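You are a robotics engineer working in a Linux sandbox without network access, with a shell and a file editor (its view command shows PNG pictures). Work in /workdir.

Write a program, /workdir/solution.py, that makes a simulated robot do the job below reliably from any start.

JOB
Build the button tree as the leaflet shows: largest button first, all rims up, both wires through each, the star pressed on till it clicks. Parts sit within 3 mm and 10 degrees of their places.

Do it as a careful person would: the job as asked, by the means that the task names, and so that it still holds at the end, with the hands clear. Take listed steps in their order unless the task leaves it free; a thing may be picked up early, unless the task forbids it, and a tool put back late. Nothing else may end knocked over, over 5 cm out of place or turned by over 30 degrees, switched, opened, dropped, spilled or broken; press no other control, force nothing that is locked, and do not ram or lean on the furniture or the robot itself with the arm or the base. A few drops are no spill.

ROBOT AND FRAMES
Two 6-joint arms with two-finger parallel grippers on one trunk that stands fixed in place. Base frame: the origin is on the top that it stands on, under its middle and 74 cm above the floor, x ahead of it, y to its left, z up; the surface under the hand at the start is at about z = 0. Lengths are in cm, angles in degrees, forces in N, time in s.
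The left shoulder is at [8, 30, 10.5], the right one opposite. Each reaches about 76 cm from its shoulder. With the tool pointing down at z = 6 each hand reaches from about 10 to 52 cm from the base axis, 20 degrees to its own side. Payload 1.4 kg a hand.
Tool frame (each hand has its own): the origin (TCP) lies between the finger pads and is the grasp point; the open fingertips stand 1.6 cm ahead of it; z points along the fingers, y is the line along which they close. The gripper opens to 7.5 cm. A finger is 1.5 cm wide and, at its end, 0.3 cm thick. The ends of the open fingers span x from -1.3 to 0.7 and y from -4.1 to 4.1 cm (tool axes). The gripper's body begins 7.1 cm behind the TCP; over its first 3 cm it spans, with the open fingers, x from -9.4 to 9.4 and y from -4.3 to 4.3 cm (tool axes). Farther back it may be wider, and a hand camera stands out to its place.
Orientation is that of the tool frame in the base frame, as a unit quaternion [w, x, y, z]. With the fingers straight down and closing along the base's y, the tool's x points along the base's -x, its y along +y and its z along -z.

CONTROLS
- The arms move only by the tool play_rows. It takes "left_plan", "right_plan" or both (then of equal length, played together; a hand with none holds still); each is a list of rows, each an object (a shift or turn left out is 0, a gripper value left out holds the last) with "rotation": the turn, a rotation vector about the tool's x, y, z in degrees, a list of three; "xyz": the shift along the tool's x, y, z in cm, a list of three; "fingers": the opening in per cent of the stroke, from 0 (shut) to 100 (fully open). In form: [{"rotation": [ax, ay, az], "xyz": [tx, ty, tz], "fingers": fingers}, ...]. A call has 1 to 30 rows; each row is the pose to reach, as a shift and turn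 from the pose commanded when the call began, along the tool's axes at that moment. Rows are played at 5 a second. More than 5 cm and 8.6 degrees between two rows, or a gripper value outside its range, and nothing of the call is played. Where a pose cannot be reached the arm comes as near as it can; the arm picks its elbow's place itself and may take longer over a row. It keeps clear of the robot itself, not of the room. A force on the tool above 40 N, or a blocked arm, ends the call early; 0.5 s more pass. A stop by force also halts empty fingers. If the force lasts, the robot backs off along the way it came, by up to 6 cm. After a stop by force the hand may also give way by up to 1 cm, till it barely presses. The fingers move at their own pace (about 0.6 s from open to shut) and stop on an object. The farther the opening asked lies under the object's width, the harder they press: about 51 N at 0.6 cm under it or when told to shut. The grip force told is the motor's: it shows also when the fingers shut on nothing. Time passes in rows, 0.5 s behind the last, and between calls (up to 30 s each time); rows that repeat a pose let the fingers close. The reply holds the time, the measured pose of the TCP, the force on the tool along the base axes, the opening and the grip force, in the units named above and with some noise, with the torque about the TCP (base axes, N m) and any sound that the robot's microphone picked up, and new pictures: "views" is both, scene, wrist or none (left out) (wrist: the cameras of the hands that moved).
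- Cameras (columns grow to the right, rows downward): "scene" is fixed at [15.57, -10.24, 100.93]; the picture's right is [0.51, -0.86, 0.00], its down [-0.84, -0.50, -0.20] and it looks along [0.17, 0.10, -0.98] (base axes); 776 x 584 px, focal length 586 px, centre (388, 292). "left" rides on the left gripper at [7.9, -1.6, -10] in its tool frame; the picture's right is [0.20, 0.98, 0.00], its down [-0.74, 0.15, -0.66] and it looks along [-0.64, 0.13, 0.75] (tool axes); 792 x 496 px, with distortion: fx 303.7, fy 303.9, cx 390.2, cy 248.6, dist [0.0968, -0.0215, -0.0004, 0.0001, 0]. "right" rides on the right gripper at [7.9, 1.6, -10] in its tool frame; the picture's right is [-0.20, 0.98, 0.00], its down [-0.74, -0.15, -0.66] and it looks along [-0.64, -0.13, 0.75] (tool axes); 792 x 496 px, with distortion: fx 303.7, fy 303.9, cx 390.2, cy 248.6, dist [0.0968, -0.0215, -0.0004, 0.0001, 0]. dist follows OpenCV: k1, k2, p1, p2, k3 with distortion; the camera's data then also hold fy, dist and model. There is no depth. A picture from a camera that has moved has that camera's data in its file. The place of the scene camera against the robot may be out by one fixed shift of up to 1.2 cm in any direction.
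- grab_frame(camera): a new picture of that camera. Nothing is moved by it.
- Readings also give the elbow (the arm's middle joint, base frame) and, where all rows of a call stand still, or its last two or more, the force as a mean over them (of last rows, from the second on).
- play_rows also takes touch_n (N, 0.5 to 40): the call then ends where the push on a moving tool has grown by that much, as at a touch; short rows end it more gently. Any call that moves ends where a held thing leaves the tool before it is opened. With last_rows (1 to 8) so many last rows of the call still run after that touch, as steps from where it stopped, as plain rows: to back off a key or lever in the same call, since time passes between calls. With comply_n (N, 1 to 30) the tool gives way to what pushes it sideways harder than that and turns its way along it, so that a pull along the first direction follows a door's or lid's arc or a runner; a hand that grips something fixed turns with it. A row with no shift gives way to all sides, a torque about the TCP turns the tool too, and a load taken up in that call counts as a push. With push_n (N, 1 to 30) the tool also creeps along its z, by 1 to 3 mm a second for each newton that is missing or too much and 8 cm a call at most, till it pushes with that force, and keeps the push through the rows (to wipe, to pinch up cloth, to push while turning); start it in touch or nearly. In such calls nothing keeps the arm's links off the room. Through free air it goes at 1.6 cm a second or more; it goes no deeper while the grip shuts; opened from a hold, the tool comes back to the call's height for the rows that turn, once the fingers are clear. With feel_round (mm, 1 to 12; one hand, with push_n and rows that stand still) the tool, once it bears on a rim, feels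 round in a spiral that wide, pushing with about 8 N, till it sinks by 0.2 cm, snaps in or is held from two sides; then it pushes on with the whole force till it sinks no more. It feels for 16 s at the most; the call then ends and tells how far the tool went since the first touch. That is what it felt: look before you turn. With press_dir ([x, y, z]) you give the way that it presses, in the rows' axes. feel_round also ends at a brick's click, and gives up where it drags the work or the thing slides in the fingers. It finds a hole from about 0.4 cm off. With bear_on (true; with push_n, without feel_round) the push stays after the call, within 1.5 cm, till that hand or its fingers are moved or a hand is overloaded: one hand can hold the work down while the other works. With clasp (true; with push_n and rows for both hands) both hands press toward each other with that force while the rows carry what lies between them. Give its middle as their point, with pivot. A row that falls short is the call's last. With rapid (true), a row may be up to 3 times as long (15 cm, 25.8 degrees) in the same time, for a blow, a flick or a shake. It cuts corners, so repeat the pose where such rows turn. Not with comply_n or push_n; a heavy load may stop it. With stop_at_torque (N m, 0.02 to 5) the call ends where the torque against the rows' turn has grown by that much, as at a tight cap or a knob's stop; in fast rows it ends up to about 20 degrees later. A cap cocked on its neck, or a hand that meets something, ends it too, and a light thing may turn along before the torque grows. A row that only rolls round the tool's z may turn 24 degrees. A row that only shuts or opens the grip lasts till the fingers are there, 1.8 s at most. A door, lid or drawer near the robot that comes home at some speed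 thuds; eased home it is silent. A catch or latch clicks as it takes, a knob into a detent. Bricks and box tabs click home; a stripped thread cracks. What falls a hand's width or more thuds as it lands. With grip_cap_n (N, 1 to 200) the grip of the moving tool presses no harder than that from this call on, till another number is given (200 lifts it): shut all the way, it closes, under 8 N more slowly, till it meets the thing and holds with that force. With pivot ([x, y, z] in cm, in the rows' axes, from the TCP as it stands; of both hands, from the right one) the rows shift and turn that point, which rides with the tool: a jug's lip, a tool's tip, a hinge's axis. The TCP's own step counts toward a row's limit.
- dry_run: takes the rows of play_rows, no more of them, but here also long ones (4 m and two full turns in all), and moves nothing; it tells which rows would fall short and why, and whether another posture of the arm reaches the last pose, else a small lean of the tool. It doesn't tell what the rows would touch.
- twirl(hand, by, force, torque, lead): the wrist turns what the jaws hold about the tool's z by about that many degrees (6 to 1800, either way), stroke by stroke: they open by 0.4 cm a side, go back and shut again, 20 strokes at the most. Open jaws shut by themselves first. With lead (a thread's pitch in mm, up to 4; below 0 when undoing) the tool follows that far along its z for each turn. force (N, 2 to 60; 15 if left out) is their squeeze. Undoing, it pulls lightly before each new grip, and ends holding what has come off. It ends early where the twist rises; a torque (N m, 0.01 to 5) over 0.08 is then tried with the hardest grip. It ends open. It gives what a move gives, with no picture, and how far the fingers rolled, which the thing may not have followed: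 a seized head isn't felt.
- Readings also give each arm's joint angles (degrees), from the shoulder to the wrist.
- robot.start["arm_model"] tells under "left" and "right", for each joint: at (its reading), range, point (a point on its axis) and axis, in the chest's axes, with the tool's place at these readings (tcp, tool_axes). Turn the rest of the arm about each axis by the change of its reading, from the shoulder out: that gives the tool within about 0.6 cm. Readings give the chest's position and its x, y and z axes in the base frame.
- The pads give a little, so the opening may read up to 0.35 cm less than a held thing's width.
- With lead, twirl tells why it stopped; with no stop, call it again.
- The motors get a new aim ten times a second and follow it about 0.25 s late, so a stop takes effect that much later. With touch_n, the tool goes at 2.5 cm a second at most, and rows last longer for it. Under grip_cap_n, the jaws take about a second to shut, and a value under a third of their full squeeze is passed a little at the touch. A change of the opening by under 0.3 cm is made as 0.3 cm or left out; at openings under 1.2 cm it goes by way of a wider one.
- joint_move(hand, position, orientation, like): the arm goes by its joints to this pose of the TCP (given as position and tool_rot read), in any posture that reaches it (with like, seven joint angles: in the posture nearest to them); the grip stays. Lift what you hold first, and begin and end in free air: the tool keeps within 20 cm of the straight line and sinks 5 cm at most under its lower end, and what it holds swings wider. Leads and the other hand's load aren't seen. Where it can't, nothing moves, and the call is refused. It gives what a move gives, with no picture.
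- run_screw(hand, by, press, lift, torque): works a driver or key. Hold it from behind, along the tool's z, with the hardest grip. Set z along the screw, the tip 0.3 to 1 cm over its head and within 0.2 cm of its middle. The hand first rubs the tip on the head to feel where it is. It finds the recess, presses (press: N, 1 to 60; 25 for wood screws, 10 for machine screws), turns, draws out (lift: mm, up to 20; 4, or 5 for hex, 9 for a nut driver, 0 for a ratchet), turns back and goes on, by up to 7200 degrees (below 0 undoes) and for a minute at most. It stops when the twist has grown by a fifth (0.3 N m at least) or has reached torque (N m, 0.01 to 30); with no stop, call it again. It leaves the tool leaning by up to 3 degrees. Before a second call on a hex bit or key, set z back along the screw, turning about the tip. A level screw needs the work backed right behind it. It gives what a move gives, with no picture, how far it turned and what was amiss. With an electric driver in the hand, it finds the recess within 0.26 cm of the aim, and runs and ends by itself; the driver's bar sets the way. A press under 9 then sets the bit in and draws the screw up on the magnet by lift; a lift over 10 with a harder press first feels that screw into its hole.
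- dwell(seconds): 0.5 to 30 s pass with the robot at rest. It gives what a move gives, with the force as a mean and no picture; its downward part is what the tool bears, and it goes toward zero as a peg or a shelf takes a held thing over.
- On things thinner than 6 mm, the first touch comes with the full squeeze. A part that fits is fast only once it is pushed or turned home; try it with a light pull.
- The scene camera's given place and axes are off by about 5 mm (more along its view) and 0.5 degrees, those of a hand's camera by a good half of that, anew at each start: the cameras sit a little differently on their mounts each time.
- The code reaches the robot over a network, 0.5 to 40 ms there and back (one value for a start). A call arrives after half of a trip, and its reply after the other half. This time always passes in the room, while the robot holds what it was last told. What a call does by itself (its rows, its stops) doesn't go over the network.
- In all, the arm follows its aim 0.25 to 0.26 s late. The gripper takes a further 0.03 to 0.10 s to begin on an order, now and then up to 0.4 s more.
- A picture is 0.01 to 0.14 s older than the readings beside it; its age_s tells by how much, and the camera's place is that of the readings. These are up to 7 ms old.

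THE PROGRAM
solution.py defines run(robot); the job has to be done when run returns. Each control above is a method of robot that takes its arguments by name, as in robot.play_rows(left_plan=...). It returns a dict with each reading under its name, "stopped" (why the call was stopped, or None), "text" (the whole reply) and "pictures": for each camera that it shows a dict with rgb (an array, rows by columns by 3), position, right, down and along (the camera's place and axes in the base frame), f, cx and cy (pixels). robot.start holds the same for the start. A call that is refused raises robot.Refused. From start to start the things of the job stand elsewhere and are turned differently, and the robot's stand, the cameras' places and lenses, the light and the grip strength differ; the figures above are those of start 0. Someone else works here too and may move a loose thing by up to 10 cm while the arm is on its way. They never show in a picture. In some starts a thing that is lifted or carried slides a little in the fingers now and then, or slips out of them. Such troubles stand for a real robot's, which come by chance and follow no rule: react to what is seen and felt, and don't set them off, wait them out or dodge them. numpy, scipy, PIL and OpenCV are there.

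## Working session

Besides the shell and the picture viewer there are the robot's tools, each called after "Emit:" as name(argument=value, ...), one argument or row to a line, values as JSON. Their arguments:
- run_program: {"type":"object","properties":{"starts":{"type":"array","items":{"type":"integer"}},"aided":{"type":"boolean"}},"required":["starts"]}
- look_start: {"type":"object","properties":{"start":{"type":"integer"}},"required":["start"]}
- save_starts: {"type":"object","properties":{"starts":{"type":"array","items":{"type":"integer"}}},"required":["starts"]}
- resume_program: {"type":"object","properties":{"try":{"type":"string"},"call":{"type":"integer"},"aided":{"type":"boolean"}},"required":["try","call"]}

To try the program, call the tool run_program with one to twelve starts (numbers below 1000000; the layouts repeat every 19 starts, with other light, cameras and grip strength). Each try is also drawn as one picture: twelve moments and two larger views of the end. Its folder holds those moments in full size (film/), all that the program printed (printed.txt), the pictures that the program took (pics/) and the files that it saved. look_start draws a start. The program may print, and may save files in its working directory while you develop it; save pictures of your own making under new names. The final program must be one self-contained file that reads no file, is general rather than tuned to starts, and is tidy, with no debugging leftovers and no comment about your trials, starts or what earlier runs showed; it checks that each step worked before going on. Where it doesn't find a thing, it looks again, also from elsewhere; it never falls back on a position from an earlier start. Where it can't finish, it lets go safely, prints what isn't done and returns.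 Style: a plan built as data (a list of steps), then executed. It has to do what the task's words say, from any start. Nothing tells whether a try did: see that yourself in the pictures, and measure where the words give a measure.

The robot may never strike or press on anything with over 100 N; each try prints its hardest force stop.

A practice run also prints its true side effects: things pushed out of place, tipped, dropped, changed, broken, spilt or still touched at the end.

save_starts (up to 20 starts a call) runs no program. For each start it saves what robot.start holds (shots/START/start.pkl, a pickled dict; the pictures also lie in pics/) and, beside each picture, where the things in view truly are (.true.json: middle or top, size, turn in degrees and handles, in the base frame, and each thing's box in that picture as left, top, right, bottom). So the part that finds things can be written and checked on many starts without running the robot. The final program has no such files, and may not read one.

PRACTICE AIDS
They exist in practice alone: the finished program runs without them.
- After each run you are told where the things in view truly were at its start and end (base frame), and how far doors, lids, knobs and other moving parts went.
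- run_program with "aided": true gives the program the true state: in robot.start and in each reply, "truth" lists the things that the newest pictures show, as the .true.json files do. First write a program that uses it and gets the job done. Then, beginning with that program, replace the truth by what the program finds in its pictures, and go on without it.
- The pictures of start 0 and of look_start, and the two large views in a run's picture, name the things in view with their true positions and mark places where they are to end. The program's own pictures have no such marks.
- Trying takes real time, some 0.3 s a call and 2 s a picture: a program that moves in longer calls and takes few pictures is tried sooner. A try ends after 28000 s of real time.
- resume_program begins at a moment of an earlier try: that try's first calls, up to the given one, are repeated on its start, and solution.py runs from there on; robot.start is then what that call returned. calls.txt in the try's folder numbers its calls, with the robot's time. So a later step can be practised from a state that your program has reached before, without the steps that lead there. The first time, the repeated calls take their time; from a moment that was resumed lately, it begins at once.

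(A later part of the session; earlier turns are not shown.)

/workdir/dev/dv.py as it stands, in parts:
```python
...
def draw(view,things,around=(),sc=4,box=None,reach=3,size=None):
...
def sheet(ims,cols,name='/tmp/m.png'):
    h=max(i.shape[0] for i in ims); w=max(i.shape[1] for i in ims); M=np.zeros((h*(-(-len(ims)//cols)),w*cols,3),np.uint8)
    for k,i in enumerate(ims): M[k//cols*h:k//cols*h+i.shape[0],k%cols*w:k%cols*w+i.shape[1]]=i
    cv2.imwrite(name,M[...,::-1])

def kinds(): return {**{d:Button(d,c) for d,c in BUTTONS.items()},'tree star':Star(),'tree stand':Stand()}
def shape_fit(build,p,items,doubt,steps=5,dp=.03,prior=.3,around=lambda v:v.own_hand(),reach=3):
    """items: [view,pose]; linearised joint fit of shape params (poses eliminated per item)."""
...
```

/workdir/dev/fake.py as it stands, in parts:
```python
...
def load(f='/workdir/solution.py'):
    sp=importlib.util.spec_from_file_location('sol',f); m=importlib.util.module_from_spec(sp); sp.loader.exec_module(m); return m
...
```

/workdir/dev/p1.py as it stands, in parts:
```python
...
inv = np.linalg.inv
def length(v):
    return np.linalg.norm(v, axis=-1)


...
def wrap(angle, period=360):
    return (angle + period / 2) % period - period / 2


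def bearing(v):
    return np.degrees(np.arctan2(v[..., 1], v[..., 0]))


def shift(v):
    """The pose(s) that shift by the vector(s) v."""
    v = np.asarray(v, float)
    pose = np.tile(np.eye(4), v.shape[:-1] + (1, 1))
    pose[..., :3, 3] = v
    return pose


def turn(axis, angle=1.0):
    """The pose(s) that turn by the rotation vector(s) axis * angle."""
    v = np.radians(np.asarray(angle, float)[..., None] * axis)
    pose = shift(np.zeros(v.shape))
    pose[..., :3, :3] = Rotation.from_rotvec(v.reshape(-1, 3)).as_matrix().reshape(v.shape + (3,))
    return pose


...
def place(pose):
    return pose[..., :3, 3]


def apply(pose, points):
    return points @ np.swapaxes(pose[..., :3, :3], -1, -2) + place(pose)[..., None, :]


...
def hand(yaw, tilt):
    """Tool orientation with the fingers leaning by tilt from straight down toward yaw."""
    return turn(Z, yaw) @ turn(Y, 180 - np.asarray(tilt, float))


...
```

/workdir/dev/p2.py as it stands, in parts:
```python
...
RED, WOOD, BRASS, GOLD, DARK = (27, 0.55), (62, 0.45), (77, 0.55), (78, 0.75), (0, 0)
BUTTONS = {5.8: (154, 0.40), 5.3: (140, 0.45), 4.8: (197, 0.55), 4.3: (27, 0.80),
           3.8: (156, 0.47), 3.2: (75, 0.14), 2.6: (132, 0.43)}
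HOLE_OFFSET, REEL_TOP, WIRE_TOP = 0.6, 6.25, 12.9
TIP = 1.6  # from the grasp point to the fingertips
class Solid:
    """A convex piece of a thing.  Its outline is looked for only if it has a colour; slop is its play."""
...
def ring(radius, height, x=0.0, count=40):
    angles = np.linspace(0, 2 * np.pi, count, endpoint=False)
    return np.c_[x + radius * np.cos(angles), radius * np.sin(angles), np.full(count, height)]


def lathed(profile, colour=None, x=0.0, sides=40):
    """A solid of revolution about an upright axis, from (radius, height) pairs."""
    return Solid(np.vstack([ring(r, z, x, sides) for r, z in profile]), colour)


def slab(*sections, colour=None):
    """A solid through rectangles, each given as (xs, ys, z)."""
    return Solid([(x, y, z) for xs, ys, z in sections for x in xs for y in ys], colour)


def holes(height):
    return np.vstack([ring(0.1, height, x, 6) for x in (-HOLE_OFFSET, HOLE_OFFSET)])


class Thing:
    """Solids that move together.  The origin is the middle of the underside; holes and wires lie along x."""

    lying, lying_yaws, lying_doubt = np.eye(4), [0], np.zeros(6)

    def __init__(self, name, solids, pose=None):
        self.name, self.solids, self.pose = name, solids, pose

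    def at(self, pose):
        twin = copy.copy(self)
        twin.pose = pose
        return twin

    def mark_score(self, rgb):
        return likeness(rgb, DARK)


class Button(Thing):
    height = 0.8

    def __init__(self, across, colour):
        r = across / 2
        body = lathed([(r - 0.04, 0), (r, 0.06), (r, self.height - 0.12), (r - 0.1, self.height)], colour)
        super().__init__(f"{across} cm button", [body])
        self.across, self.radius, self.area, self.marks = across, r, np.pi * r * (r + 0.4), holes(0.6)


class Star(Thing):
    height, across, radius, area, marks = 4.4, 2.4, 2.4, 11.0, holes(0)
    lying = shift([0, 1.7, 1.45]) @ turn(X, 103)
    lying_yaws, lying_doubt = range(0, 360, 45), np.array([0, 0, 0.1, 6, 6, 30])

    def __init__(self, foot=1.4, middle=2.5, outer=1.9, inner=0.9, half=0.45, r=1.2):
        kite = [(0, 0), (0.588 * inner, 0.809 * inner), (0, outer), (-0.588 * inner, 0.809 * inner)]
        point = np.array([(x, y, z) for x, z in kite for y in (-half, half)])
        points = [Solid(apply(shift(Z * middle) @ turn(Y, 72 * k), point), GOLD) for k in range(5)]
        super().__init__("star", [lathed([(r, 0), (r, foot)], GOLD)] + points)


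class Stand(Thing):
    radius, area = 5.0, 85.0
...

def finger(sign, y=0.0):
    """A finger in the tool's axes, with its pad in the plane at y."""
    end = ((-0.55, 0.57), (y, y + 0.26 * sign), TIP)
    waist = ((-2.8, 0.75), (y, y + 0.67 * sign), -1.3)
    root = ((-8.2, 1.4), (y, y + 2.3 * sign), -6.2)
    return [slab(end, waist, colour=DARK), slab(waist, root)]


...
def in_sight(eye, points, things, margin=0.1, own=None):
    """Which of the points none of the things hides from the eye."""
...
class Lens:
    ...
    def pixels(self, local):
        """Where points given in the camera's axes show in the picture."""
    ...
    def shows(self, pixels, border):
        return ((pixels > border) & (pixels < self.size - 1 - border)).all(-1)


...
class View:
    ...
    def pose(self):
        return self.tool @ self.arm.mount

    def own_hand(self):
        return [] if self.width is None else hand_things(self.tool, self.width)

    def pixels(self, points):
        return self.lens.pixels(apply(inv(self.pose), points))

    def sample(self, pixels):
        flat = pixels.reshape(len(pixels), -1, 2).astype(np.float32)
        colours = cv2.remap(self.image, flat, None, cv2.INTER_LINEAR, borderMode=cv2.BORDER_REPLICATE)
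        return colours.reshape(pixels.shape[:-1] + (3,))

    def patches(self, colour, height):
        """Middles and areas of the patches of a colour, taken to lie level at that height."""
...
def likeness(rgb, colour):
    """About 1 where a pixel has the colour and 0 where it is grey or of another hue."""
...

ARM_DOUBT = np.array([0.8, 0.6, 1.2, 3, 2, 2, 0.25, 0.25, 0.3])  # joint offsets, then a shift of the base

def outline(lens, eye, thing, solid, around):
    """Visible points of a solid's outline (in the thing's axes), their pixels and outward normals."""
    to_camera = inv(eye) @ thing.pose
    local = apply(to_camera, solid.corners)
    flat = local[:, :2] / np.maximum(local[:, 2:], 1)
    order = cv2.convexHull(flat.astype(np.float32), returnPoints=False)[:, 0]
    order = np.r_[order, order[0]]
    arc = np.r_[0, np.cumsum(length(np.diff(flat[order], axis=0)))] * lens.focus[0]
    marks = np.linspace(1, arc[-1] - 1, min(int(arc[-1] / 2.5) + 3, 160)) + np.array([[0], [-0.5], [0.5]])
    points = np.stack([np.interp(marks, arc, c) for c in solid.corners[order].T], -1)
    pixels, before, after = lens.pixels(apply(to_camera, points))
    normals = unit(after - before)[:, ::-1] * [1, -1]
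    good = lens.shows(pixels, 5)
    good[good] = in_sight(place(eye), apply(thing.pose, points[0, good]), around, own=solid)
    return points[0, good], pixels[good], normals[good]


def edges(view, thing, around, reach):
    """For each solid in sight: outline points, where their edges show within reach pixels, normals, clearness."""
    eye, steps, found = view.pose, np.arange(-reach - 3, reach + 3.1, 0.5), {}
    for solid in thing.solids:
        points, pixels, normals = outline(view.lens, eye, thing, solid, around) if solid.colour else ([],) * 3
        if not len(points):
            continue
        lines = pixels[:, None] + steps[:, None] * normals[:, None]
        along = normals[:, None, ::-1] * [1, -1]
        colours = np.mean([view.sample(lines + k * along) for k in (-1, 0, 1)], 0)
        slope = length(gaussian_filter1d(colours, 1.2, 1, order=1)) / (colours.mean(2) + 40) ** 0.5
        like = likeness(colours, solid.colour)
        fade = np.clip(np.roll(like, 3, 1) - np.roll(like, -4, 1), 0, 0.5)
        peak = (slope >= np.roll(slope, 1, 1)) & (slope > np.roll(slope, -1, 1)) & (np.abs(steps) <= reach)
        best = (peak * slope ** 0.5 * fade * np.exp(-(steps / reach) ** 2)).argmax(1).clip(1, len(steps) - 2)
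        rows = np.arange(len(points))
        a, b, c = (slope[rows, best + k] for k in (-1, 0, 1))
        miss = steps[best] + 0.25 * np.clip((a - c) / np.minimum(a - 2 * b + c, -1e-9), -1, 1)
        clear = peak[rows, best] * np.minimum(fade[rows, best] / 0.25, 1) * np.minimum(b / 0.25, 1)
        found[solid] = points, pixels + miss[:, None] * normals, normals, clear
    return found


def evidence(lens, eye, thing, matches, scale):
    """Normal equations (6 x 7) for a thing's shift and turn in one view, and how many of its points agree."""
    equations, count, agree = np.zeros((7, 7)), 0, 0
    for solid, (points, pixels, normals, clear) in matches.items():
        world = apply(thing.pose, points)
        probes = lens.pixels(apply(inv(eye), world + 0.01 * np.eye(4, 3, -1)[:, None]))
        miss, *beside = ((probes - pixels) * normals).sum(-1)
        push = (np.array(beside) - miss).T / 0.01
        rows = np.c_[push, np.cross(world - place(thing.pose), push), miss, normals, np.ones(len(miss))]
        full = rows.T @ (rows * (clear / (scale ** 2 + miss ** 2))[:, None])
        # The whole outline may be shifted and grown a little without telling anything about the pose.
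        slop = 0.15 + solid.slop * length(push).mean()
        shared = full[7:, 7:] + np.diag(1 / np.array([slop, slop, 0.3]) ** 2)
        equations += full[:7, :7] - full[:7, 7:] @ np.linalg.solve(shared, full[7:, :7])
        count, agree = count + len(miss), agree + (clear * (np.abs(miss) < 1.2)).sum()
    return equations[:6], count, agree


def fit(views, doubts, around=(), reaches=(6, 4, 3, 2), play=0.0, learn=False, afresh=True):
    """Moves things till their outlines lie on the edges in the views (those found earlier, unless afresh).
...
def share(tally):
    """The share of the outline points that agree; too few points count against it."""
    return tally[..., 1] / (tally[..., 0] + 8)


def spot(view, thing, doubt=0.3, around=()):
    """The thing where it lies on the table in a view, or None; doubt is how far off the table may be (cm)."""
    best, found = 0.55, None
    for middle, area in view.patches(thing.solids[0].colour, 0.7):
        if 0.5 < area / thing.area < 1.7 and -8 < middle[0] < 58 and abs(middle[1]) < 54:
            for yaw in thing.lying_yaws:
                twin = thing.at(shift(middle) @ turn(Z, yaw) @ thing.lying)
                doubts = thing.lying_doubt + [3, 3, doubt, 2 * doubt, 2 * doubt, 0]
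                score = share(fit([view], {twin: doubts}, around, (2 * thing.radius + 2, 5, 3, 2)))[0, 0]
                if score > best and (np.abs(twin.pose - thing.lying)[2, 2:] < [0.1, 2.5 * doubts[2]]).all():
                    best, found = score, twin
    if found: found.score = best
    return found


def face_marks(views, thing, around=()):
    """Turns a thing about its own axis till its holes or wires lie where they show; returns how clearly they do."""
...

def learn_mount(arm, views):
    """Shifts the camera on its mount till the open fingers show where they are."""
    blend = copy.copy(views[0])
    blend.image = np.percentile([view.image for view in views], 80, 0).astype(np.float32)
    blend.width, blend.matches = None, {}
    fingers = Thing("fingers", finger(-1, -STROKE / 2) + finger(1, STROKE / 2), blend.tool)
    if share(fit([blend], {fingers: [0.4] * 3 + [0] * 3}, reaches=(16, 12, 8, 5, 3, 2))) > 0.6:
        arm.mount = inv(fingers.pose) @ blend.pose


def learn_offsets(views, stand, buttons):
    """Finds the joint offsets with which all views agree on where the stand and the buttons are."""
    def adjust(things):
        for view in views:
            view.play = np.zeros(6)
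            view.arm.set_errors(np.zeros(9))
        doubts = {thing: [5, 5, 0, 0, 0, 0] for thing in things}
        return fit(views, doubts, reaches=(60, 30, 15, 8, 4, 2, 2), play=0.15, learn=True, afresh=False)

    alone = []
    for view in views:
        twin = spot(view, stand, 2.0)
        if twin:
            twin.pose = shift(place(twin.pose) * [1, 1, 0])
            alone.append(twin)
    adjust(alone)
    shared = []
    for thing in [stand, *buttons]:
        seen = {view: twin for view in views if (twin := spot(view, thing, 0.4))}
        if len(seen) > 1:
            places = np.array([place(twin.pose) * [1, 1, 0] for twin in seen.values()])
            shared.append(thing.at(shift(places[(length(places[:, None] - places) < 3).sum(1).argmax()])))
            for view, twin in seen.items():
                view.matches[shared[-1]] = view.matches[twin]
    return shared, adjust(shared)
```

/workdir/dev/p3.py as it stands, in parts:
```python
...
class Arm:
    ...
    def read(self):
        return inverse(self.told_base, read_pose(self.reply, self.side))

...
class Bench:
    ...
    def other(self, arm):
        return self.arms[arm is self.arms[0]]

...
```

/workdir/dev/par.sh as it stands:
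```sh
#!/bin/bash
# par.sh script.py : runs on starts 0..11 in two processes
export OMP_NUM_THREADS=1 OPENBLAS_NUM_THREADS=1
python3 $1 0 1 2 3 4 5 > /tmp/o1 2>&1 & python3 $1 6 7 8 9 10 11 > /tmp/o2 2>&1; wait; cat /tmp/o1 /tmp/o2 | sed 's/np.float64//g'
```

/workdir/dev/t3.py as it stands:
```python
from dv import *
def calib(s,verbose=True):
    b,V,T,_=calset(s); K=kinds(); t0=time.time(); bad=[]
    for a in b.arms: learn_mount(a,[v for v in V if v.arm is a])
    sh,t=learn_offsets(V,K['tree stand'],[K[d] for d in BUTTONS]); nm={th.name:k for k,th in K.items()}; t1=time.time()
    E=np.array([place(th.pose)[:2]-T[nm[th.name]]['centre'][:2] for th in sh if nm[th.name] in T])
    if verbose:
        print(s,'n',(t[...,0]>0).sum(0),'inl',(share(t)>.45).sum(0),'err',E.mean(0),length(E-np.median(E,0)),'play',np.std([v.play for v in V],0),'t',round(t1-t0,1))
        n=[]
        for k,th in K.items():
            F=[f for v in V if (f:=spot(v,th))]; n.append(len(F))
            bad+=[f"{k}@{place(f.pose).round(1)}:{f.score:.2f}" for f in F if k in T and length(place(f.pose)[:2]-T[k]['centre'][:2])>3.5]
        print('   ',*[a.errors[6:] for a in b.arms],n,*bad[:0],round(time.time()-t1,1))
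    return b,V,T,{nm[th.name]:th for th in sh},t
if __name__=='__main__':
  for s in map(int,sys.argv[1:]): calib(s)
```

```bash
cd /workdir/dev && cat > t5.py <<'E'
from t3 import *
rows=[]; B=np.array([[1,-1,0],[1,1,-2]]).T/np.sqrt([2,6]); items=[]
for s in map(int,sys.argv[1:]):
    b,V,T,sh,t=calib(s,False)
    for i,v in enumerate(V):
        for j,(k,th) in enumerate(sh.items()):
            if k=='tree stand' or share(t[i,j])<.6: continue
            P,M,N,W=list(v.matches[th].values())[0]; px=v.pixels(apply(th.pose,P)); c=M.mean(0)
            if len(P)<15 or length(N.mean(0))>.25: continue
            ins=np.median(v.sample((c+.6*(M-c))),0); out=np.median(v.sample(M+6*N),0); l=np.log(ins+10)@B; lo=np.log(out+10)@B
            rad=((px-px.mean(0))*N).sum(1).mean(); miss=np.average(((M-px)*N).sum(1),weights=W+1e-6)
            rows.append((k,s,bearing(l)%360,length(l),np.log((ins.mean()+10)/(out.mean()+10)),rad,miss,*(l-lo)))
pickle.dump(rows,open(f'/tmp/col{sys.argv[1]}.pkl','wb'))
E
./par.sh t5.py; cat > /tmp/a.py <<'E'
import pickle,numpy as np
np.set_printoptions(precision=2,suppress=True,linewidth=190)
R=np.array(pickle.load(open('/tmp/col0.pkl','rb'))+pickle.load(open('/tmp/col6.pkl','rb')))
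for d in np.unique(R[:,0]):
    r=R[R[:,0]==d]; P=lambda c:np.percentile(c,[0,5,50,95,100])
    print(d,len(r),'hue',P(r[:,2]).round(),'str',P(r[:,3]),'light',P(r[:,4]),'miss',P(r[:,6]),'slope',np.polyfit(r[:,5],r[:,6],1))
print([ (s,R[R[:,1]==s,6].mean().round(2)) for s in range(12)])
E
python3 /tmp/a.py | sed 's/np.float64//g'
```

```text
2.6 102 hue [123. 127. 131. 136. 138.] str [0.24 0.36 0.44 0.49 0.51] light [-0.92 -0.8  -0.59 -0.4  -0.25] miss [-0.61 -0.56 -0.41 -0.28 -0.05] slope [-0.   -0.39]
3.2 73 hue [72. 73. 75. 78. 82.] str [0.08 0.12 0.14 0.16 0.18] light [-0.28 -0.1   0.11  0.21  0.28] miss [-0.79 -0.51 -0.11  0.2   0.27] slope [-0.01  0.05]
3.8 63 hue [144. 151. 156. 161. 167.] str [0.23 0.31 0.46 0.51 0.53] light [-1.06 -0.88 -0.78 -0.53 -0.39] miss [-0.69 -0.66 -0.44 -0.16  0.1 ] slope [ 0.01 -0.58]
4.3 59 hue [19. 22. 27. 30. 33.] str [0.29 0.33 0.84 0.95 0.97] light [-0.72 -0.66 -0.52 -0.19 -0.13] miss [-0.81 -0.72 -0.42 -0.2  -0.08] slope [ 0.01 -0.72]
4.8 70 hue [192. 193. 197. 201. 202.] str [0.3  0.42 0.54 0.63 0.64] light [-1.   -0.78 -0.72 -0.65 -0.61] miss [-0.73 -0.64 -0.4  -0.23 -0.1 ] slope [ 0.01 -0.55]
5.3 62 hue [135. 136. 140. 146. 151.] str [0.21 0.33 0.46 0.49 0.5 ] light [-0.63 -0.59 -0.54 -0.28 -0.09] miss [-0.66 -0.57 -0.22  0.05  0.76] slope [ 0.01 -0.55]
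5.8 51 hue [143. 144. 153. 158. 183.] str [0.22 0.25 0.37 0.43 0.45] light [-1.   -0.99 -0.92 -0.75 -0.61] miss [-0.88 -0.74 -0.44 -0.21 -0.12] slope [ 0.01 -0.62]
[(0, (-0.48)), (1, (-0.29)), (2, (-0.29)), (3, (-0.29)), (4, (-0.32)), (5, (-0.34)), (6, (-0.44)), (7, (-0.36)), (8, (-0.33)), (9, (-0.37)), (10, (-0.33)), (11, (-0.45))]
```

```bash
cd /workdir/dev && cp /tmp/a.py /tmp/col.py && sed -i 's/^    print(d,len(r).*/    print(d,len(r),P(r[:,6]),end="|")/' /tmp/col.py && for g in 1 1.6 2.2; do sed -i "s|^        slope = .*|        slope = length(gaussian_filter1d(colours ** $g, 1.2, 1, order=1)) / $g / (colours.mean((1, 2))[:, None] + 20) ** ($g - 0.5)|" p2.py; ./par.sh t5.py; python3 /tmp/col.py | sed 's/np.float64//g'; done
```

```text
2.6 103 [-0.49 -0.43 -0.29 -0.2   0.02]|3.2 73 [-0.7  -0.48 -0.12  0.21  0.27]|3.8 62 [-0.51 -0.47 -0.28 -0.08  0.18]|4.3 59 [-0.63 -0.56 -0.31 -0.1  -0.02]|4.8 70 [-0.58 -0.47 -0.26 -0.13 -0.01]|5.3 63 [-0.49 -0.41 -0.14  0.13  0.74]|5.8 50 [-0.54 -0.51 -0.3  -0.11 -0.04]|[(0, (-0.36)), (1, (-0.2)), (2, (-0.2)), (3, (-0.19)), (4, (-0.21)), (5, (-0.23)), (6, (-0.3)), (7, (-0.24)), (8, (-0.25)), (9, (-0.24)), (10, (-0.24)), (11, (-0.35))]
2.6 103 [-0.39 -0.27 -0.17 -0.09  0.13]|3.2 73 [-0.77 -0.49 -0.09  0.21  0.29]|3.8 62 [-0.3  -0.25 -0.13  0.    0.27]|4.3 60 [-0.46 -0.35 -0.17  0.01  0.05]|4.8 70 [-0.36 -0.27 -0.13 -0.03  0.13]|5.3 63 [-0.3  -0.26 -0.05  0.22  0.71]|5.8 50 [-0.31 -0.27 -0.15 -0.03  0.01]|[(0, (-0.2)), (1, (-0.08)), (2, (-0.12)), (3, (-0.1)), (4, (-0.09)), (5, (-0.13)), (6, (-0.16)), (7, (-0.13)), (8, (-0.18)), (9, (-0.15)), (10, (-0.13)), (11, (-0.21))]
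2.6 103 [-0.29 -0.16 -0.05  0.03  0.24]|3.2 69 [-0.66 -0.52 -0.07  0.22  0.34]|3.8 62 [-0.16 -0.12 -0.02  0.13  0.36]|4.3 60 [-0.35 -0.21 -0.05  0.1   0.26]|4.8 70 [-0.17 -0.14 -0.03  0.09  0.25]|5.3 64 [-0.24 -0.13  0.03  0.34  0.7 ]|5.8 45 [-0.21 -0.12 -0.04  0.04  0.06]|[(0, (-0.06)), (1, (0.01)), (2, (-0.05)), (3, (-0.01)), (4, (0.02)), (5, (-0.04)), (6, (-0.05)), (7, (-0.04)), (8, (-0.11)), (9, (-0.08)), (10, (-0.04)), (11, (-0.06))]
```

```bash
cd /workdir/dev && python3 - <<'E'
s=open('p2.py').read()
a=s.index("        slope = length("); b=s.index("        like = likeness(colours")
s=s[:a]+'''        slope = length(gaussian_filter1d(colours ** GAMMA, 1.2, 1, order=1))
        slope /= GAMMA * (colours.mean((1, 2))[:, None] + 20) ** (GAMMA - 0.5)
'''+s[b:]
s=s.replace("ARM_DOUBT =","GAMMA = 2.2  # a lens blurs in linear light, so edges are located there\nARM_DOUBT =")
s=s.replace("count, agree = count + len(miss), agree + (clear * (np.abs(miss) < 1.2)).sum()","count, agree = count + len(miss), agree + (clear * (np.abs(miss) < 0.5 + 0.03 * length(push))).sum()")
open('p2.py','w').write(s)
E
cat > /tmp/a.py <<'E'
import sys; sys.path.insert(0,'/workdir/dev')
from t3 import *
FI=[];ST=[];SR=[];BU=[]
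def fb(x0,x1,t0,x2,x3,t1):
    so=[]
    for sg in (-1,1):
        y=3.75*sg; w=((x2,x3),(y,y+t1*sg),-1.3); so+=[slab(((x0,x1),(y,y+t0*sg),TIP),w,colour=DARK),slab(w,((-8.2,1.4),(y,y+2.3*sg),-6.2))]
    return Thing('f',so)
for s in (0,1,2,3,5,6,7,10):
    b,V,T,sh,t=calib(s,False)
    for vs in (V[:8],V[8:16]):
        v=copy.copy(vs[0]); v.image=np.percentile([w.image for w in vs],80,axis=0).astype(np.float32); v.width=None; v.matches={}; FI.append([v,v.tool])
    st=sh['tree stand']; st=st.at(st.pose@turn(Z,T['tree stand']['yaw']))
    for i,v in enumerate(V):
        if share(t[i,0])>.5: ST.append([v,st.pose])
        if 5.3 in sh and share(t[i,list(sh).index(5.3)])>.6: BU.append([v,sh[5.3].pose])
        f=spot(v,Star())
        if f and length(place(f.pose)[:2]-T['tree star']['centre'][:2])<4:
            SR.append([v,f.pose]); c=apply(f.pose,np.array([[0,0,2.2]]))[0]
            print(s,'star %.2f'%f.score,c-T['tree star']['centre'],round(wrap(bearing(f.pose[:3,0])-T['tree star']['yaw'],180)),np.degrees(np.arcsin(f.pose[2,[0,2]])).round(),round(length(place(v.pose)-c)),end=' | ')
print()
shape_fit(fb,[-.55,.57,.26,-2.8,.75,.67],FI,np.array([.3]*3+[.3]*3),steps=2)
def sb(z0,z1,r2,z2,rf,f0,f1,rw,top):
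    wire=[(rw,REEL_TOP),(rw,top-.25),(.03,top)]
    return Thing('s',[lathed([(5,z0),(5,z1),(r2,z2),(2,1.5)],RED),lathed([(rf,f0),(rf,f1)],WOOD),lathed([(1.7,1.5),(1.7,5.7)],sides=16)]+[lathed(wire,BRASS,x,12) for x in(-.6,.6)])
p=shape_fit(sb,[0,1.05,4.85,1.2,2.09,5.75,6.2,.135,12.9],ST[::2],np.array([.15]*3+[.2,.2,1]),steps=3)
def bb(r0,z0,z1,r2,z2): return Thing('b',[lathed([(2.65-r0,0),(2.65,z0),(2.65,z1),(2.65-r2,z2)],BUTTONS[5.3])])
shape_fit(bb,[.04,.06,.68,.1,.8],BU,np.array([.1]*3+[.2,.2,0]),steps=2,prior=.1)
p=shape_fit(lambda *p:Star(*p),[1.4,2.5,1.9,.9,.45],SR,np.array([.5,.5,.15,8,8,10]),steps=4)
SR.sort(key=lambda i:length(place(i[0].pose)-place(i[1])))
sheet([draw(v,[Star(*p).at(P)],size=300) for v,P in SR[:10]],5)
E
OMP_NUM_THREADS=1 python3 /tmp/a.py
```

```text
0 star 0.68 [ 0.11 -0.04  0.1 ] 1 [ 13. -12.] 40 | 0 star 0.61 [ 0.14 -0.12  0.06] 0 [ 13. -13.] 20 | 0 star 0.64 [ 0.18 -0.09 -0.07] 2 [  4. -14.] 32 | 1 star 0.61 [ 0.18 -0.28 -0.3 ] -1 [ 11. -17.] 42 | 1 star 0.72 [ 0.33 -0.12 -0.18] 1 [  1. -14.] 20 | 1 star 0.65 [ 0.22  0.1  -0.12] 0 [ 11. -13.] 26 | 1 star 0.69 [0.2  0.02 0.07] 0 [  7. -12.] 22 | 1 star 0.77 [-0.03  0.09  0.14] -1 [ 15. -13.] 29 | 2 star 0.57 [0.25 0.04 0.22] 4 [ -0. -11.] 30 | 2 star 0.70 [ 0.24 -0.05  0.03] 3 [ 17. -10.] 29 | 3 star 0.60 [0.05 0.11 0.02] 1 [  9. -14.] 49 | 3 star 0.57 [-0.02 -0.19 -0.06] 2 [  7. -13.] 57 | 3 star 0.69 [ 0.45 -0.29 -0.63] -1 [  8. -11.] 31 | 3 star 0.64 [ 0.33 -0.09 -0.13] -1 [  6. -14.] 29 | 5 star 0.76 [0.05 0.27 0.16] -3 [ 15. -14.] 25 | 6 star 0.68 [ 0.26  0.42 -0.17] 0 [  2. -14.] 31 | 6 star 0.69 [ 0.19  0.32 -0.13] -1 [ -3. -14.] 35 | 6 star 0.66 [ 0.18  0.3  -0.19] -1 [ -2. -13.] 33 | 10 star 0.68 [ 0.32 -0.37 -0.19] 2 [ -2. -16.] 45 | 10 star 0.80 [ 0.39 -0.22 -0.22] 2 [ -3. -18.]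 34 | 10 star 0.72 [0.23 0.01 0.11] 0 [  6. -12.] 23 | 10 star 0.70 [ 0.34 -0.07  0.06] -1 [ -7. -10.] 25 | 
p [-0.58  0.57  0.29 -2.86  0.71  0.71] shrink px -0.14 res -0.42 0.25 1812
p [-0.59  0.58  0.29 -2.86  0.73  0.7 ] shrink px -0.09 res -0.14 0.22 1843
sd [0.07 0.07 0.02 0.07 0.07 0.03 0.25]
p [-0.02  1.06  4.91  1.19  2.1   5.73  6.21  0.15 12.91] shrink px -0.06 res -0.27 0.26 16065
p [-0.02  1.06  4.92  1.18  2.1   5.72  6.21  0.15 12.91] shrink px -0.03 res -0.05 0.24 16097
p [-0.03  1.06  4.92  1.18  2.1   5.71  6.2   0.15 12.9 ] shrink px -0.03 res -0.03 0.23 16108
sd [0.02 0.03 0.02 0.03 0.   0.02 0.02 0.   0.02 0.04]
p [0.04 0.08 0.67 0.07 0.77] shrink px -0.05 res -0.01 0.22 4238
p [0.04 0.07 0.67 0.05 0.75] shrink px -0.05 res -0.05 0.21 4236
sd [0.02 0.03 0.03 0.03 0.02 0.05]
p [1.35 2.53 1.87 0.91 0.39] shrink px -0.03 res 0.07 0.47 1362
p [1.32 2.54 1.86 0.92 0.36] shrink px -0.02 res 0.03 0.41 1440
p [1.3  2.55 1.86 0.92 0.35] shrink px -0.02 res 0.01 0.37 1454
p [1.28 2.55 1.86 0.92 0.35] shrink px -0.02 res -0.00 0.36 1460
sd [0.02 0.01 0.01 0.02 0.01 0.07]
```

View /tmp/m.png

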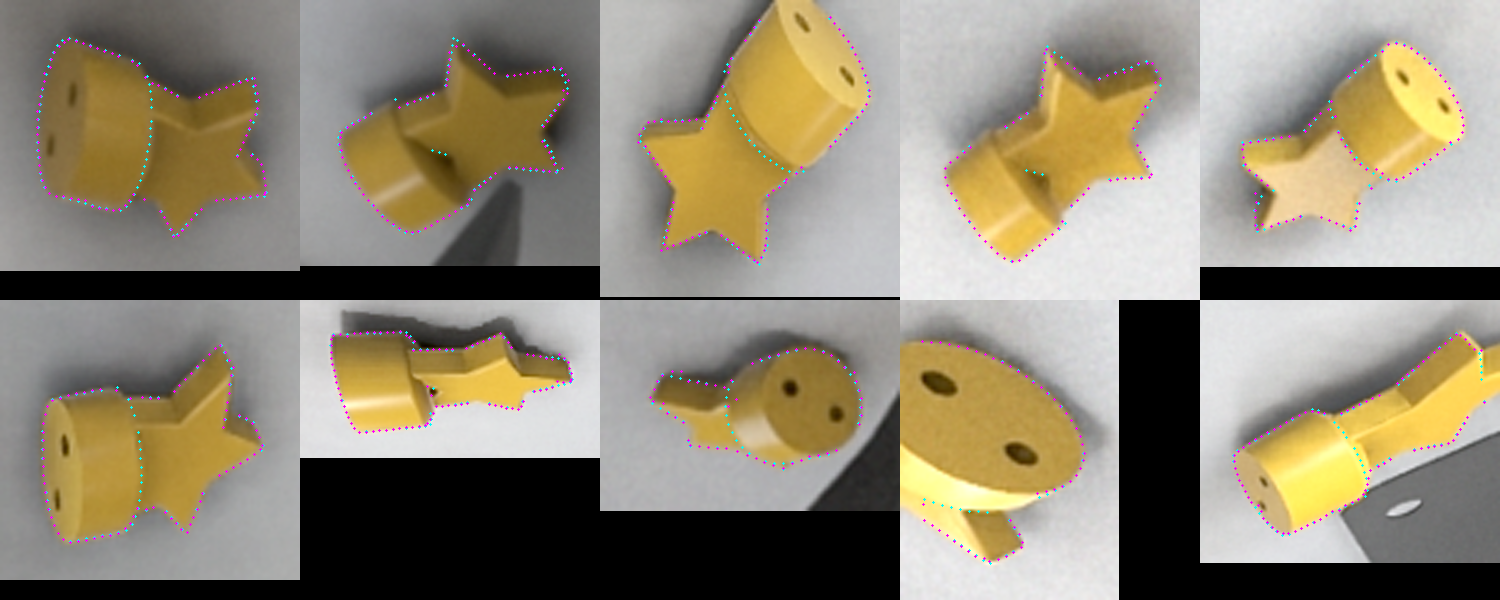

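```bash
cd /workdir/dev && python3 - <<'E'
s=open('p2.py').read()
def rep(a,b):
    global s
    assert a in s,a
    s=s.replace(a,b)
rep("HOLE_OFFSET, REEL_TOP, WIRE_TOP = 0.6, 6.25, 12.9","HOLE_OFFSET, REEL_TOP, WIRE_TOP = 0.6, 6.2, 12.9")
a=s.index("class Thing:"); b=s.index("def finger(")
s=s[:a]+'''class Thing:
    """Solids that move together.  The origin is the middle of the underside; holes and wires lie along x."""

    lying, lying_yaws, lying_doubt = np.eye(4), [0], np.zeros(6)
    round, mark_colour, middle = True, DARK, 0.0

    def __init__(self, name, solids, pose=None):
        self.name, self.solids, self.pose = name, solids, pose
        self.distance = np.inf  # from the camera that last placed it

    def at(self, pose):
        twin = copy.copy(self)
        twin.pose = pose
        return twin

    @property
    def centre(self):
        return place(self.pose @ shift(Z * self.middle))


class Button(Thing):
    height, top, approach = 0.8, 0.8, 4.0
    held_doubt = np.array([0.3, 0.3, 0.3, 5, 5, 0])

    def __init__(self, across, colour):
        r = across / 2
        super().__init__(f"{across} cm button", [lathed([(r - 0.04, 0), (r, 0.07), (r, 0.67), (r - 0.07, 0.78)], colour)])
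        self.across, self.radius, self.area, self.marks = across, r, np.pi * r * (r + 0.4), holes(0.6)

    def grasps(self, yaws=np.arange(0, 360, 10.0), tilts=np.arange(10, 46, 5.0)):
        """Tool poses that take it by the rim with the fingertips just off the table, and their costs."""
        yaw, tilt = (grid.ravel() for grid in np.meshgrid(yaws, tilts))
        height = 0.08 + 0.45 * np.sin(np.radians(tilt)) + 0.3 * np.cos(np.radians(tilt))
        tools = shift(self.centre + np.outer(height, Z)) @ hand(yaw, tilt) @ shift([-0.12, 0, 0.3 - TIP])
        return tools, ((tilt - 22) / 20) ** 2


class Star(Thing):
    height, top, approach, across, radius, area, marks = 4.4, 2.6, 10.0, 2.4, 2.5, 11.0, holes(0)
    lying, round, middle = shift([0, 1.7, 1.45]) @ turn(X, 103), False, 1.9
    lying_yaws, lying_doubt = range(0, 360, 45), np.array([0, 0, 0.05, 8, 8, 30])
    held_doubt = np.array([0.3, 0.3, 0.3, 6, 6, 6])

    def __init__(self):
        point = np.array([(x, y, z) for x, z in [(0, 0), (0.54, 0.74), (0, 1.87), (-0.54, 0.74)] for y in (-0.35, 0.35)])
        points = [Solid(apply(shift(Z * 2.55) @ turn(Y, 72 * k), point), GOLD) for k in range(5)]
        super().__init__("star", [lathed([(1.2, 0), (1.2, 1.3)], GOLD)] + points)

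    def grasps(self):
        """Tool poses that take it by the foot, clear of its side points, and their costs."""
        about, tilt = np.array([(0, t) for t in range(-22, 41, 4)] + [(180, t) for t in range(-35, 36, 7)], float).T
        tools = shift(place(self.pose @ shift(Z * 0.8))) @ hand(bearing(self.pose[:3, 2]) + about, tilt)
        return tools @ shift([0.1, 0, 0.65 - TIP]), np.where(about, (tilt / 30) ** 2, ((tilt + 16) / 20) ** 2)


class Stand(Thing):
    radius, area, mark_colour = 5.0, 85.0, BRASS
    lying_doubt = np.array([0, 0, 0, 0, 0, 2])

    def __init__(self):
        wire = [(0.15, REEL_TOP), (0.15, WIRE_TOP - 0.25), (0.03, WIRE_TOP)]
        super().__init__("stand", [lathed([(5, 0), (5, 1.06), (4.92, 1.18), (2, 1.5)], RED),
                                   lathed([(2.1, REEL_TOP - 0.5), (2.1, REEL_TOP)], WOOD),
                                   lathed([(1.7, 1.5), (1.7, REEL_TOP - 0.5)], sides=16)]
                         + [lathed(wire, BRASS, x, 12) for x in (-HOLE_OFFSET, HOLE_OFFSET)])
        self.top = REEL_TOP

    @property
    def marks(self):
        return np.array([(x, 0, z) for x in (-HOLE_OFFSET, HOLE_OFFSET) for z in np.linspace(self.top + 0.5, 12.6, 12)])

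    def stack(self, button):
        body = button.solids[0]
        self.solids = self.solids + [Solid(body.corners + Z * self.top, body.colour, slop=0.05)]
        self.top += button.height


'''+s[b:]
rep("""    end = ((-0.55, 0.57), (y, y + 0.26 * sign), TIP)
    waist = ((-2.8, 0.75), (y, y + 0.67 * sign), -1.3)""","""    end = ((-0.58, 0.58), (y, y + 0.29 * sign), TIP)
    waist = ((-2.86, 0.73), (y, y + 0.7 * sign), -1.3)""")
rep("""    good = lens.shows(pixels, 5)
    good[good] = in_sight(place(eye), apply(thing.pose, points[0, good]), around, own=solid)
""","""    good = lens.shows(pixels, 5)
    world, eye = apply(thing.pose, points[0, good]), place(eye)
    alike = Thing("backdrop", [other for other in thing.solids if other.colour == solid.colour], thing.pose)
    good[good] = in_sight(eye, world, around, own=solid) & in_sight(eye, 2 * world - eye, [alike], own=solid)
""")
a=s.index("def spot("); b=s.index("def learn_mount")
s=s[:a]+'''def face_marks(views, thing, around=(), within=90):
    """Turns a thing about its own axis till its holes or wires lie where they show; returns how clearly they do."""
    angles = np.arange(-90, 90, 1.0)
    world = apply(thing.pose @ turn(Z, angles), thing.marks)
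    total = np.zeros(len(angles))
    for view in views:
        pixels = view.pixels(world)
        usable = view.lens.shows(pixels, 2) & in_sight(place(view.pose), world, [*around, *view.own_hand()])
        total += (likeness(view.sample(pixels), thing.mark_colour) * usable.all(0)).mean(1)
    total = gaussian_filter1d(total, 2, mode="wrap")
    best = np.where(np.abs(angles) <= within, total - 1e-6 * np.abs(angles), -np.inf).argmax()
    thing.pose = thing.pose @ turn(Z, angles[best])
    return total[best] - np.median(total)


def spot(view, thing, doubt=0.3, around=()):
    """The thing where it lies on the table in a view, or None; doubt is how far off the table may be (cm)."""
    best, found = 0.6, None
    doubts = thing.lying_doubt + [3, 3, doubt, 2 * doubt, 2 * doubt, 0]
    for middle, area in view.patches(thing.solids[0].colour, 0.7):
        if not (0.5 < area / thing.area < 1.7 and -8 < middle[0] < 58 and abs(middle[1]) < 54):
            continue
        for yaw in thing.lying_yaws:
            twin = thing.at(shift(middle) @ turn(Z, yaw) @ thing.lying)
            twin.distance = length(place(view.pose) - middle)
            if share(fit([view], {twin: doubts}, around, (4 + 40 * thing.radius / twin.distance, 5, 3))) < 0.2:
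                continue
            twin.clear = face_marks([view], twin, around) if thing.round else 0
            score = share(fit([view], {twin: doubts / 2}, around, (3, 2)))[0, 0]
            if score > best and (np.abs(twin.pose - thing.lying)[2, 2:] < [0.1, 2.5 * doubts[2]]).all():
                best, found = score, twin
    if found: found.score = best
    return found


'''+s[b:]
rep("""            twin.pose = shift(place(twin.pose) * [1, 1, 0])
""","""            twin.pose = shift(place(twin.pose) * [1, 1, 0]) @ turn(Z, bearing(twin.pose[:3, 0]))
""")
rep("""                view.matches[shared[-1]] = view.matches[twin]
""","""                spin = turn(Z, bearing(twin.pose[:3, 0]))
                view.matches[shared[-1]] = {solid: (apply(spin, points), *rest)
                                            for solid, (points, *rest) in view.matches[twin].items()}
""")
open('p2.py','w').write(s)
E
cat > t6.py <<'E'
from t3 import *
rows=[]
for s in map(int,sys.argv[1:]):
    b,V,T,sh,t=calib(s,False); K=kinds()
    for v in V:
        for j,(k,th) in enumerate(K.items()):
            f=spot(v,th)
            if f and k in T and not (s==9 and j==8):
                c=f.centre; rows.append((s,j,length(c[:2]-T[k]['centre'][:2]),f.score,f.clear,f.distance,wrap(bearing(f.pose[:3,0])-T[k]['yaw'],180),c[0],f.pose[2,3]-th.lying[2,3]))
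pickle.dump(rows,open(f'/tmp/sp{sys.argv[1]}.pkl','wb'))
E
cat > /tmp/sp.py <<'E'
import pickle,numpy as np
np.set_printoptions(precision=2,suppress=True,linewidth=190)
R=np.array(pickle.load(open('/tmp/sp0.pkl','rb'))+pickle.load(open('/tmp/sp6.pkl','rb')))
print(R[R[:,2]>3]); R=R[R[:,2]<3]; P=lambda c:np.percentile(c,[5,50,95])
for j in range(9):
    r=R[R[:,1]==j]; n=r[r[:,5]<30]; print(j,len(r),'err',P(r[:,2]),'score',P(r[:,3]),'clear',P(r[:,4]),'yaw',P(abs(r[:,6])),'near',P(abs(n[:,6])),'z',P(r[:,8]))
E
time ./par.sh t6.py; python3 /tmp/sp.py
```

```text
[[  3.     0.    41.37   0.66   0.28  40.72  20.    32.91  -0.61]
 [  3.     0.    41.16   0.69   0.17  47.39  17.    33.56  -0.69]
 [  4.     1.    31.62   0.79   0.4   44.8   64.    34.99   0.74]
 [  6.     1.    36.92   0.63   0.17  41.29  53.    34.94   0.56]
 [  6.     1.    37.17   0.62   0.17  49.71  55.    35.01   0.47]
 [  7.     1.    44.18   0.62   0.22  42.85  51.    38.62   0.52]
 [  7.     0.    46.23   0.71   0.16  39.68 -49.    26.39  -0.71]
 [  8.     0.    42.22   0.72   0.04  55.2   -3.    34.84  -0.05]
 [ 10.     1.    28.41   0.76   0.44  33.71  39.    39.36   0.7 ]
 [ 10.     0.    29.71   0.78   0.41  37.77 -42.    30.25  -0.65]]
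0 60 err [0.11 0.23 0.48] score [0.66 0.85 0.91] clear [0.03 0.4  1.11] yaw [ 0.   1.  11.1] near [ 1.   1.5 27.3] z [-0.07 -0.02  0.03]
1 80 err [0.09 0.26 0.54] score [0.74 0.88 0.92] clear [0.06 0.7  1.41] yaw [0.  1.  6.1] near [0. 1. 3.] z [-0.07  0.01  0.09]
2 80 err [0.11 0.32 0.76] score [0.74 0.84 0.89] clear [0.07 0.36 0.99] yaw [0.  1.  9.1] near [0.2 1.  1.8] z [-0.06 -0.    0.06]
3 71 err [0.08 0.25 0.47] score [0.69 0.86 0.91] clear [0.08 0.6  1.17] yaw [ 0.   1.  11.5] near [0.  0.5 7.5] z [-0.07  0.01  0.08]
4 68 err [0.09 0.33 0.78] score [0.71 0.83 0.89] clear [0.08 0.43 1.25] yaw [0. 1. 7.] near [0.   1.   3.05] z [-0.06 -0.    0.07]
5 72 err [0.11 0.25 0.47] score [0.62 0.7  0.8 ] clear [0.12 0.34 1.03] yaw [ 0.    1.   15.25] near [ 0.    0.5  12.25] z [-0.25 -0.03  0.09]
6 109 err [0.15 0.33 0.47] score [0.71 0.79 0.84] clear [0.2  0.5  1.02] yaw [0. 1. 5.] near [0.45 1.   1.  ] z [-0.07 -0.02  0.01]
7 33 err [0.16 0.44 0.82] score [0.62 0.82 0.89] clear [0. 0. 0.] yaw [0.1  0.98 3.26] near [0.06 0.98 2.19] z [-0.34 -0.1   0.  ]
8 150 err [0.1  0.28 0.38] score [0.77 0.91 0.95] clear [0.12 0.46 0.81] yaw [ 0.2   2.07 59.51] near [ 0.22  6.39 70.28] z [-0.05  0.01  0.07]
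real	1m0.845s
user	1m53.491s
sys	0m6.277s
```

```bash
cd /workdir/dev && python3 stiff.py 2>&1 | tail -12; cat > /tmp/a.py <<'E'
import sys; sys.path.insert(0,'/workdir/dev')
from t3 import *
b,V,T,sh,t=calib(3,False); ims=[]
for i in (2,3,7):
    v=V[i]; im=np.clip(255*(v.image/200)**.8,0,255).astype(np.uint8).copy()
    for y in (-30,30):
      for z,c in ((0,(255,0,0)),(2,(0,255,0))):
        P=np.array([(6+a*3.6,y+d*10,z) for a,d in((-1,-1),(1,-1),(1,1),(-1,1))]); P=np.vstack([np.linspace(p,q,20) for p,q in zip(P,np.roll(P,1,0))]); ok=apply(inv(v.pose),P)[:,2]>3
        for p in v.pixels(P[ok]): cv2.circle(im,tuple(int(x) for x in p),1,c,-1)
    for r,z in ((5.5,2),(4.5,8),(4.5,14)):
        P=ring(r,z,0 if z==2 else -2); ok=apply(inv(v.pose),P)[:,2]>3
        for p in v.pixels(P[ok]): cv2.circle(im,tuple(int(x) for x in p),1,(255,255,0),-1)
    ims.append(im[:300])
v=V[10]; ims.append(np.clip(255*(v.image/200)**.8,0,255).astype(np.uint8)[:300])
sheet(ims,2)
E
python3 /tmp/a.py
```

```text
0 [-0.1   0.07] Nm/rad -5.982590542161687 0.3367934265122578 2.158645785739708
1 [ 0.08 -0.97] Nm/rad 4.360478726024372 1.7837832308167094 11.178404192181361
2 [ 0.11 -0.87] Nm/rad 6.3085338403075495 1.1671154970030397 19.733644205447746
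3 [ 0.15 -0.17] Nm/rad 8.52111909105968 0.5591697794581206 19.36406781117823
4 [0.09 0.09] Nm/rad 5.3391498481434025 0.1687666075513342 4.593659722472694
5 [ 0.11 -0.01] Nm/rad 6.126007813866827 0.07737855841346217 5.553001695021481
```

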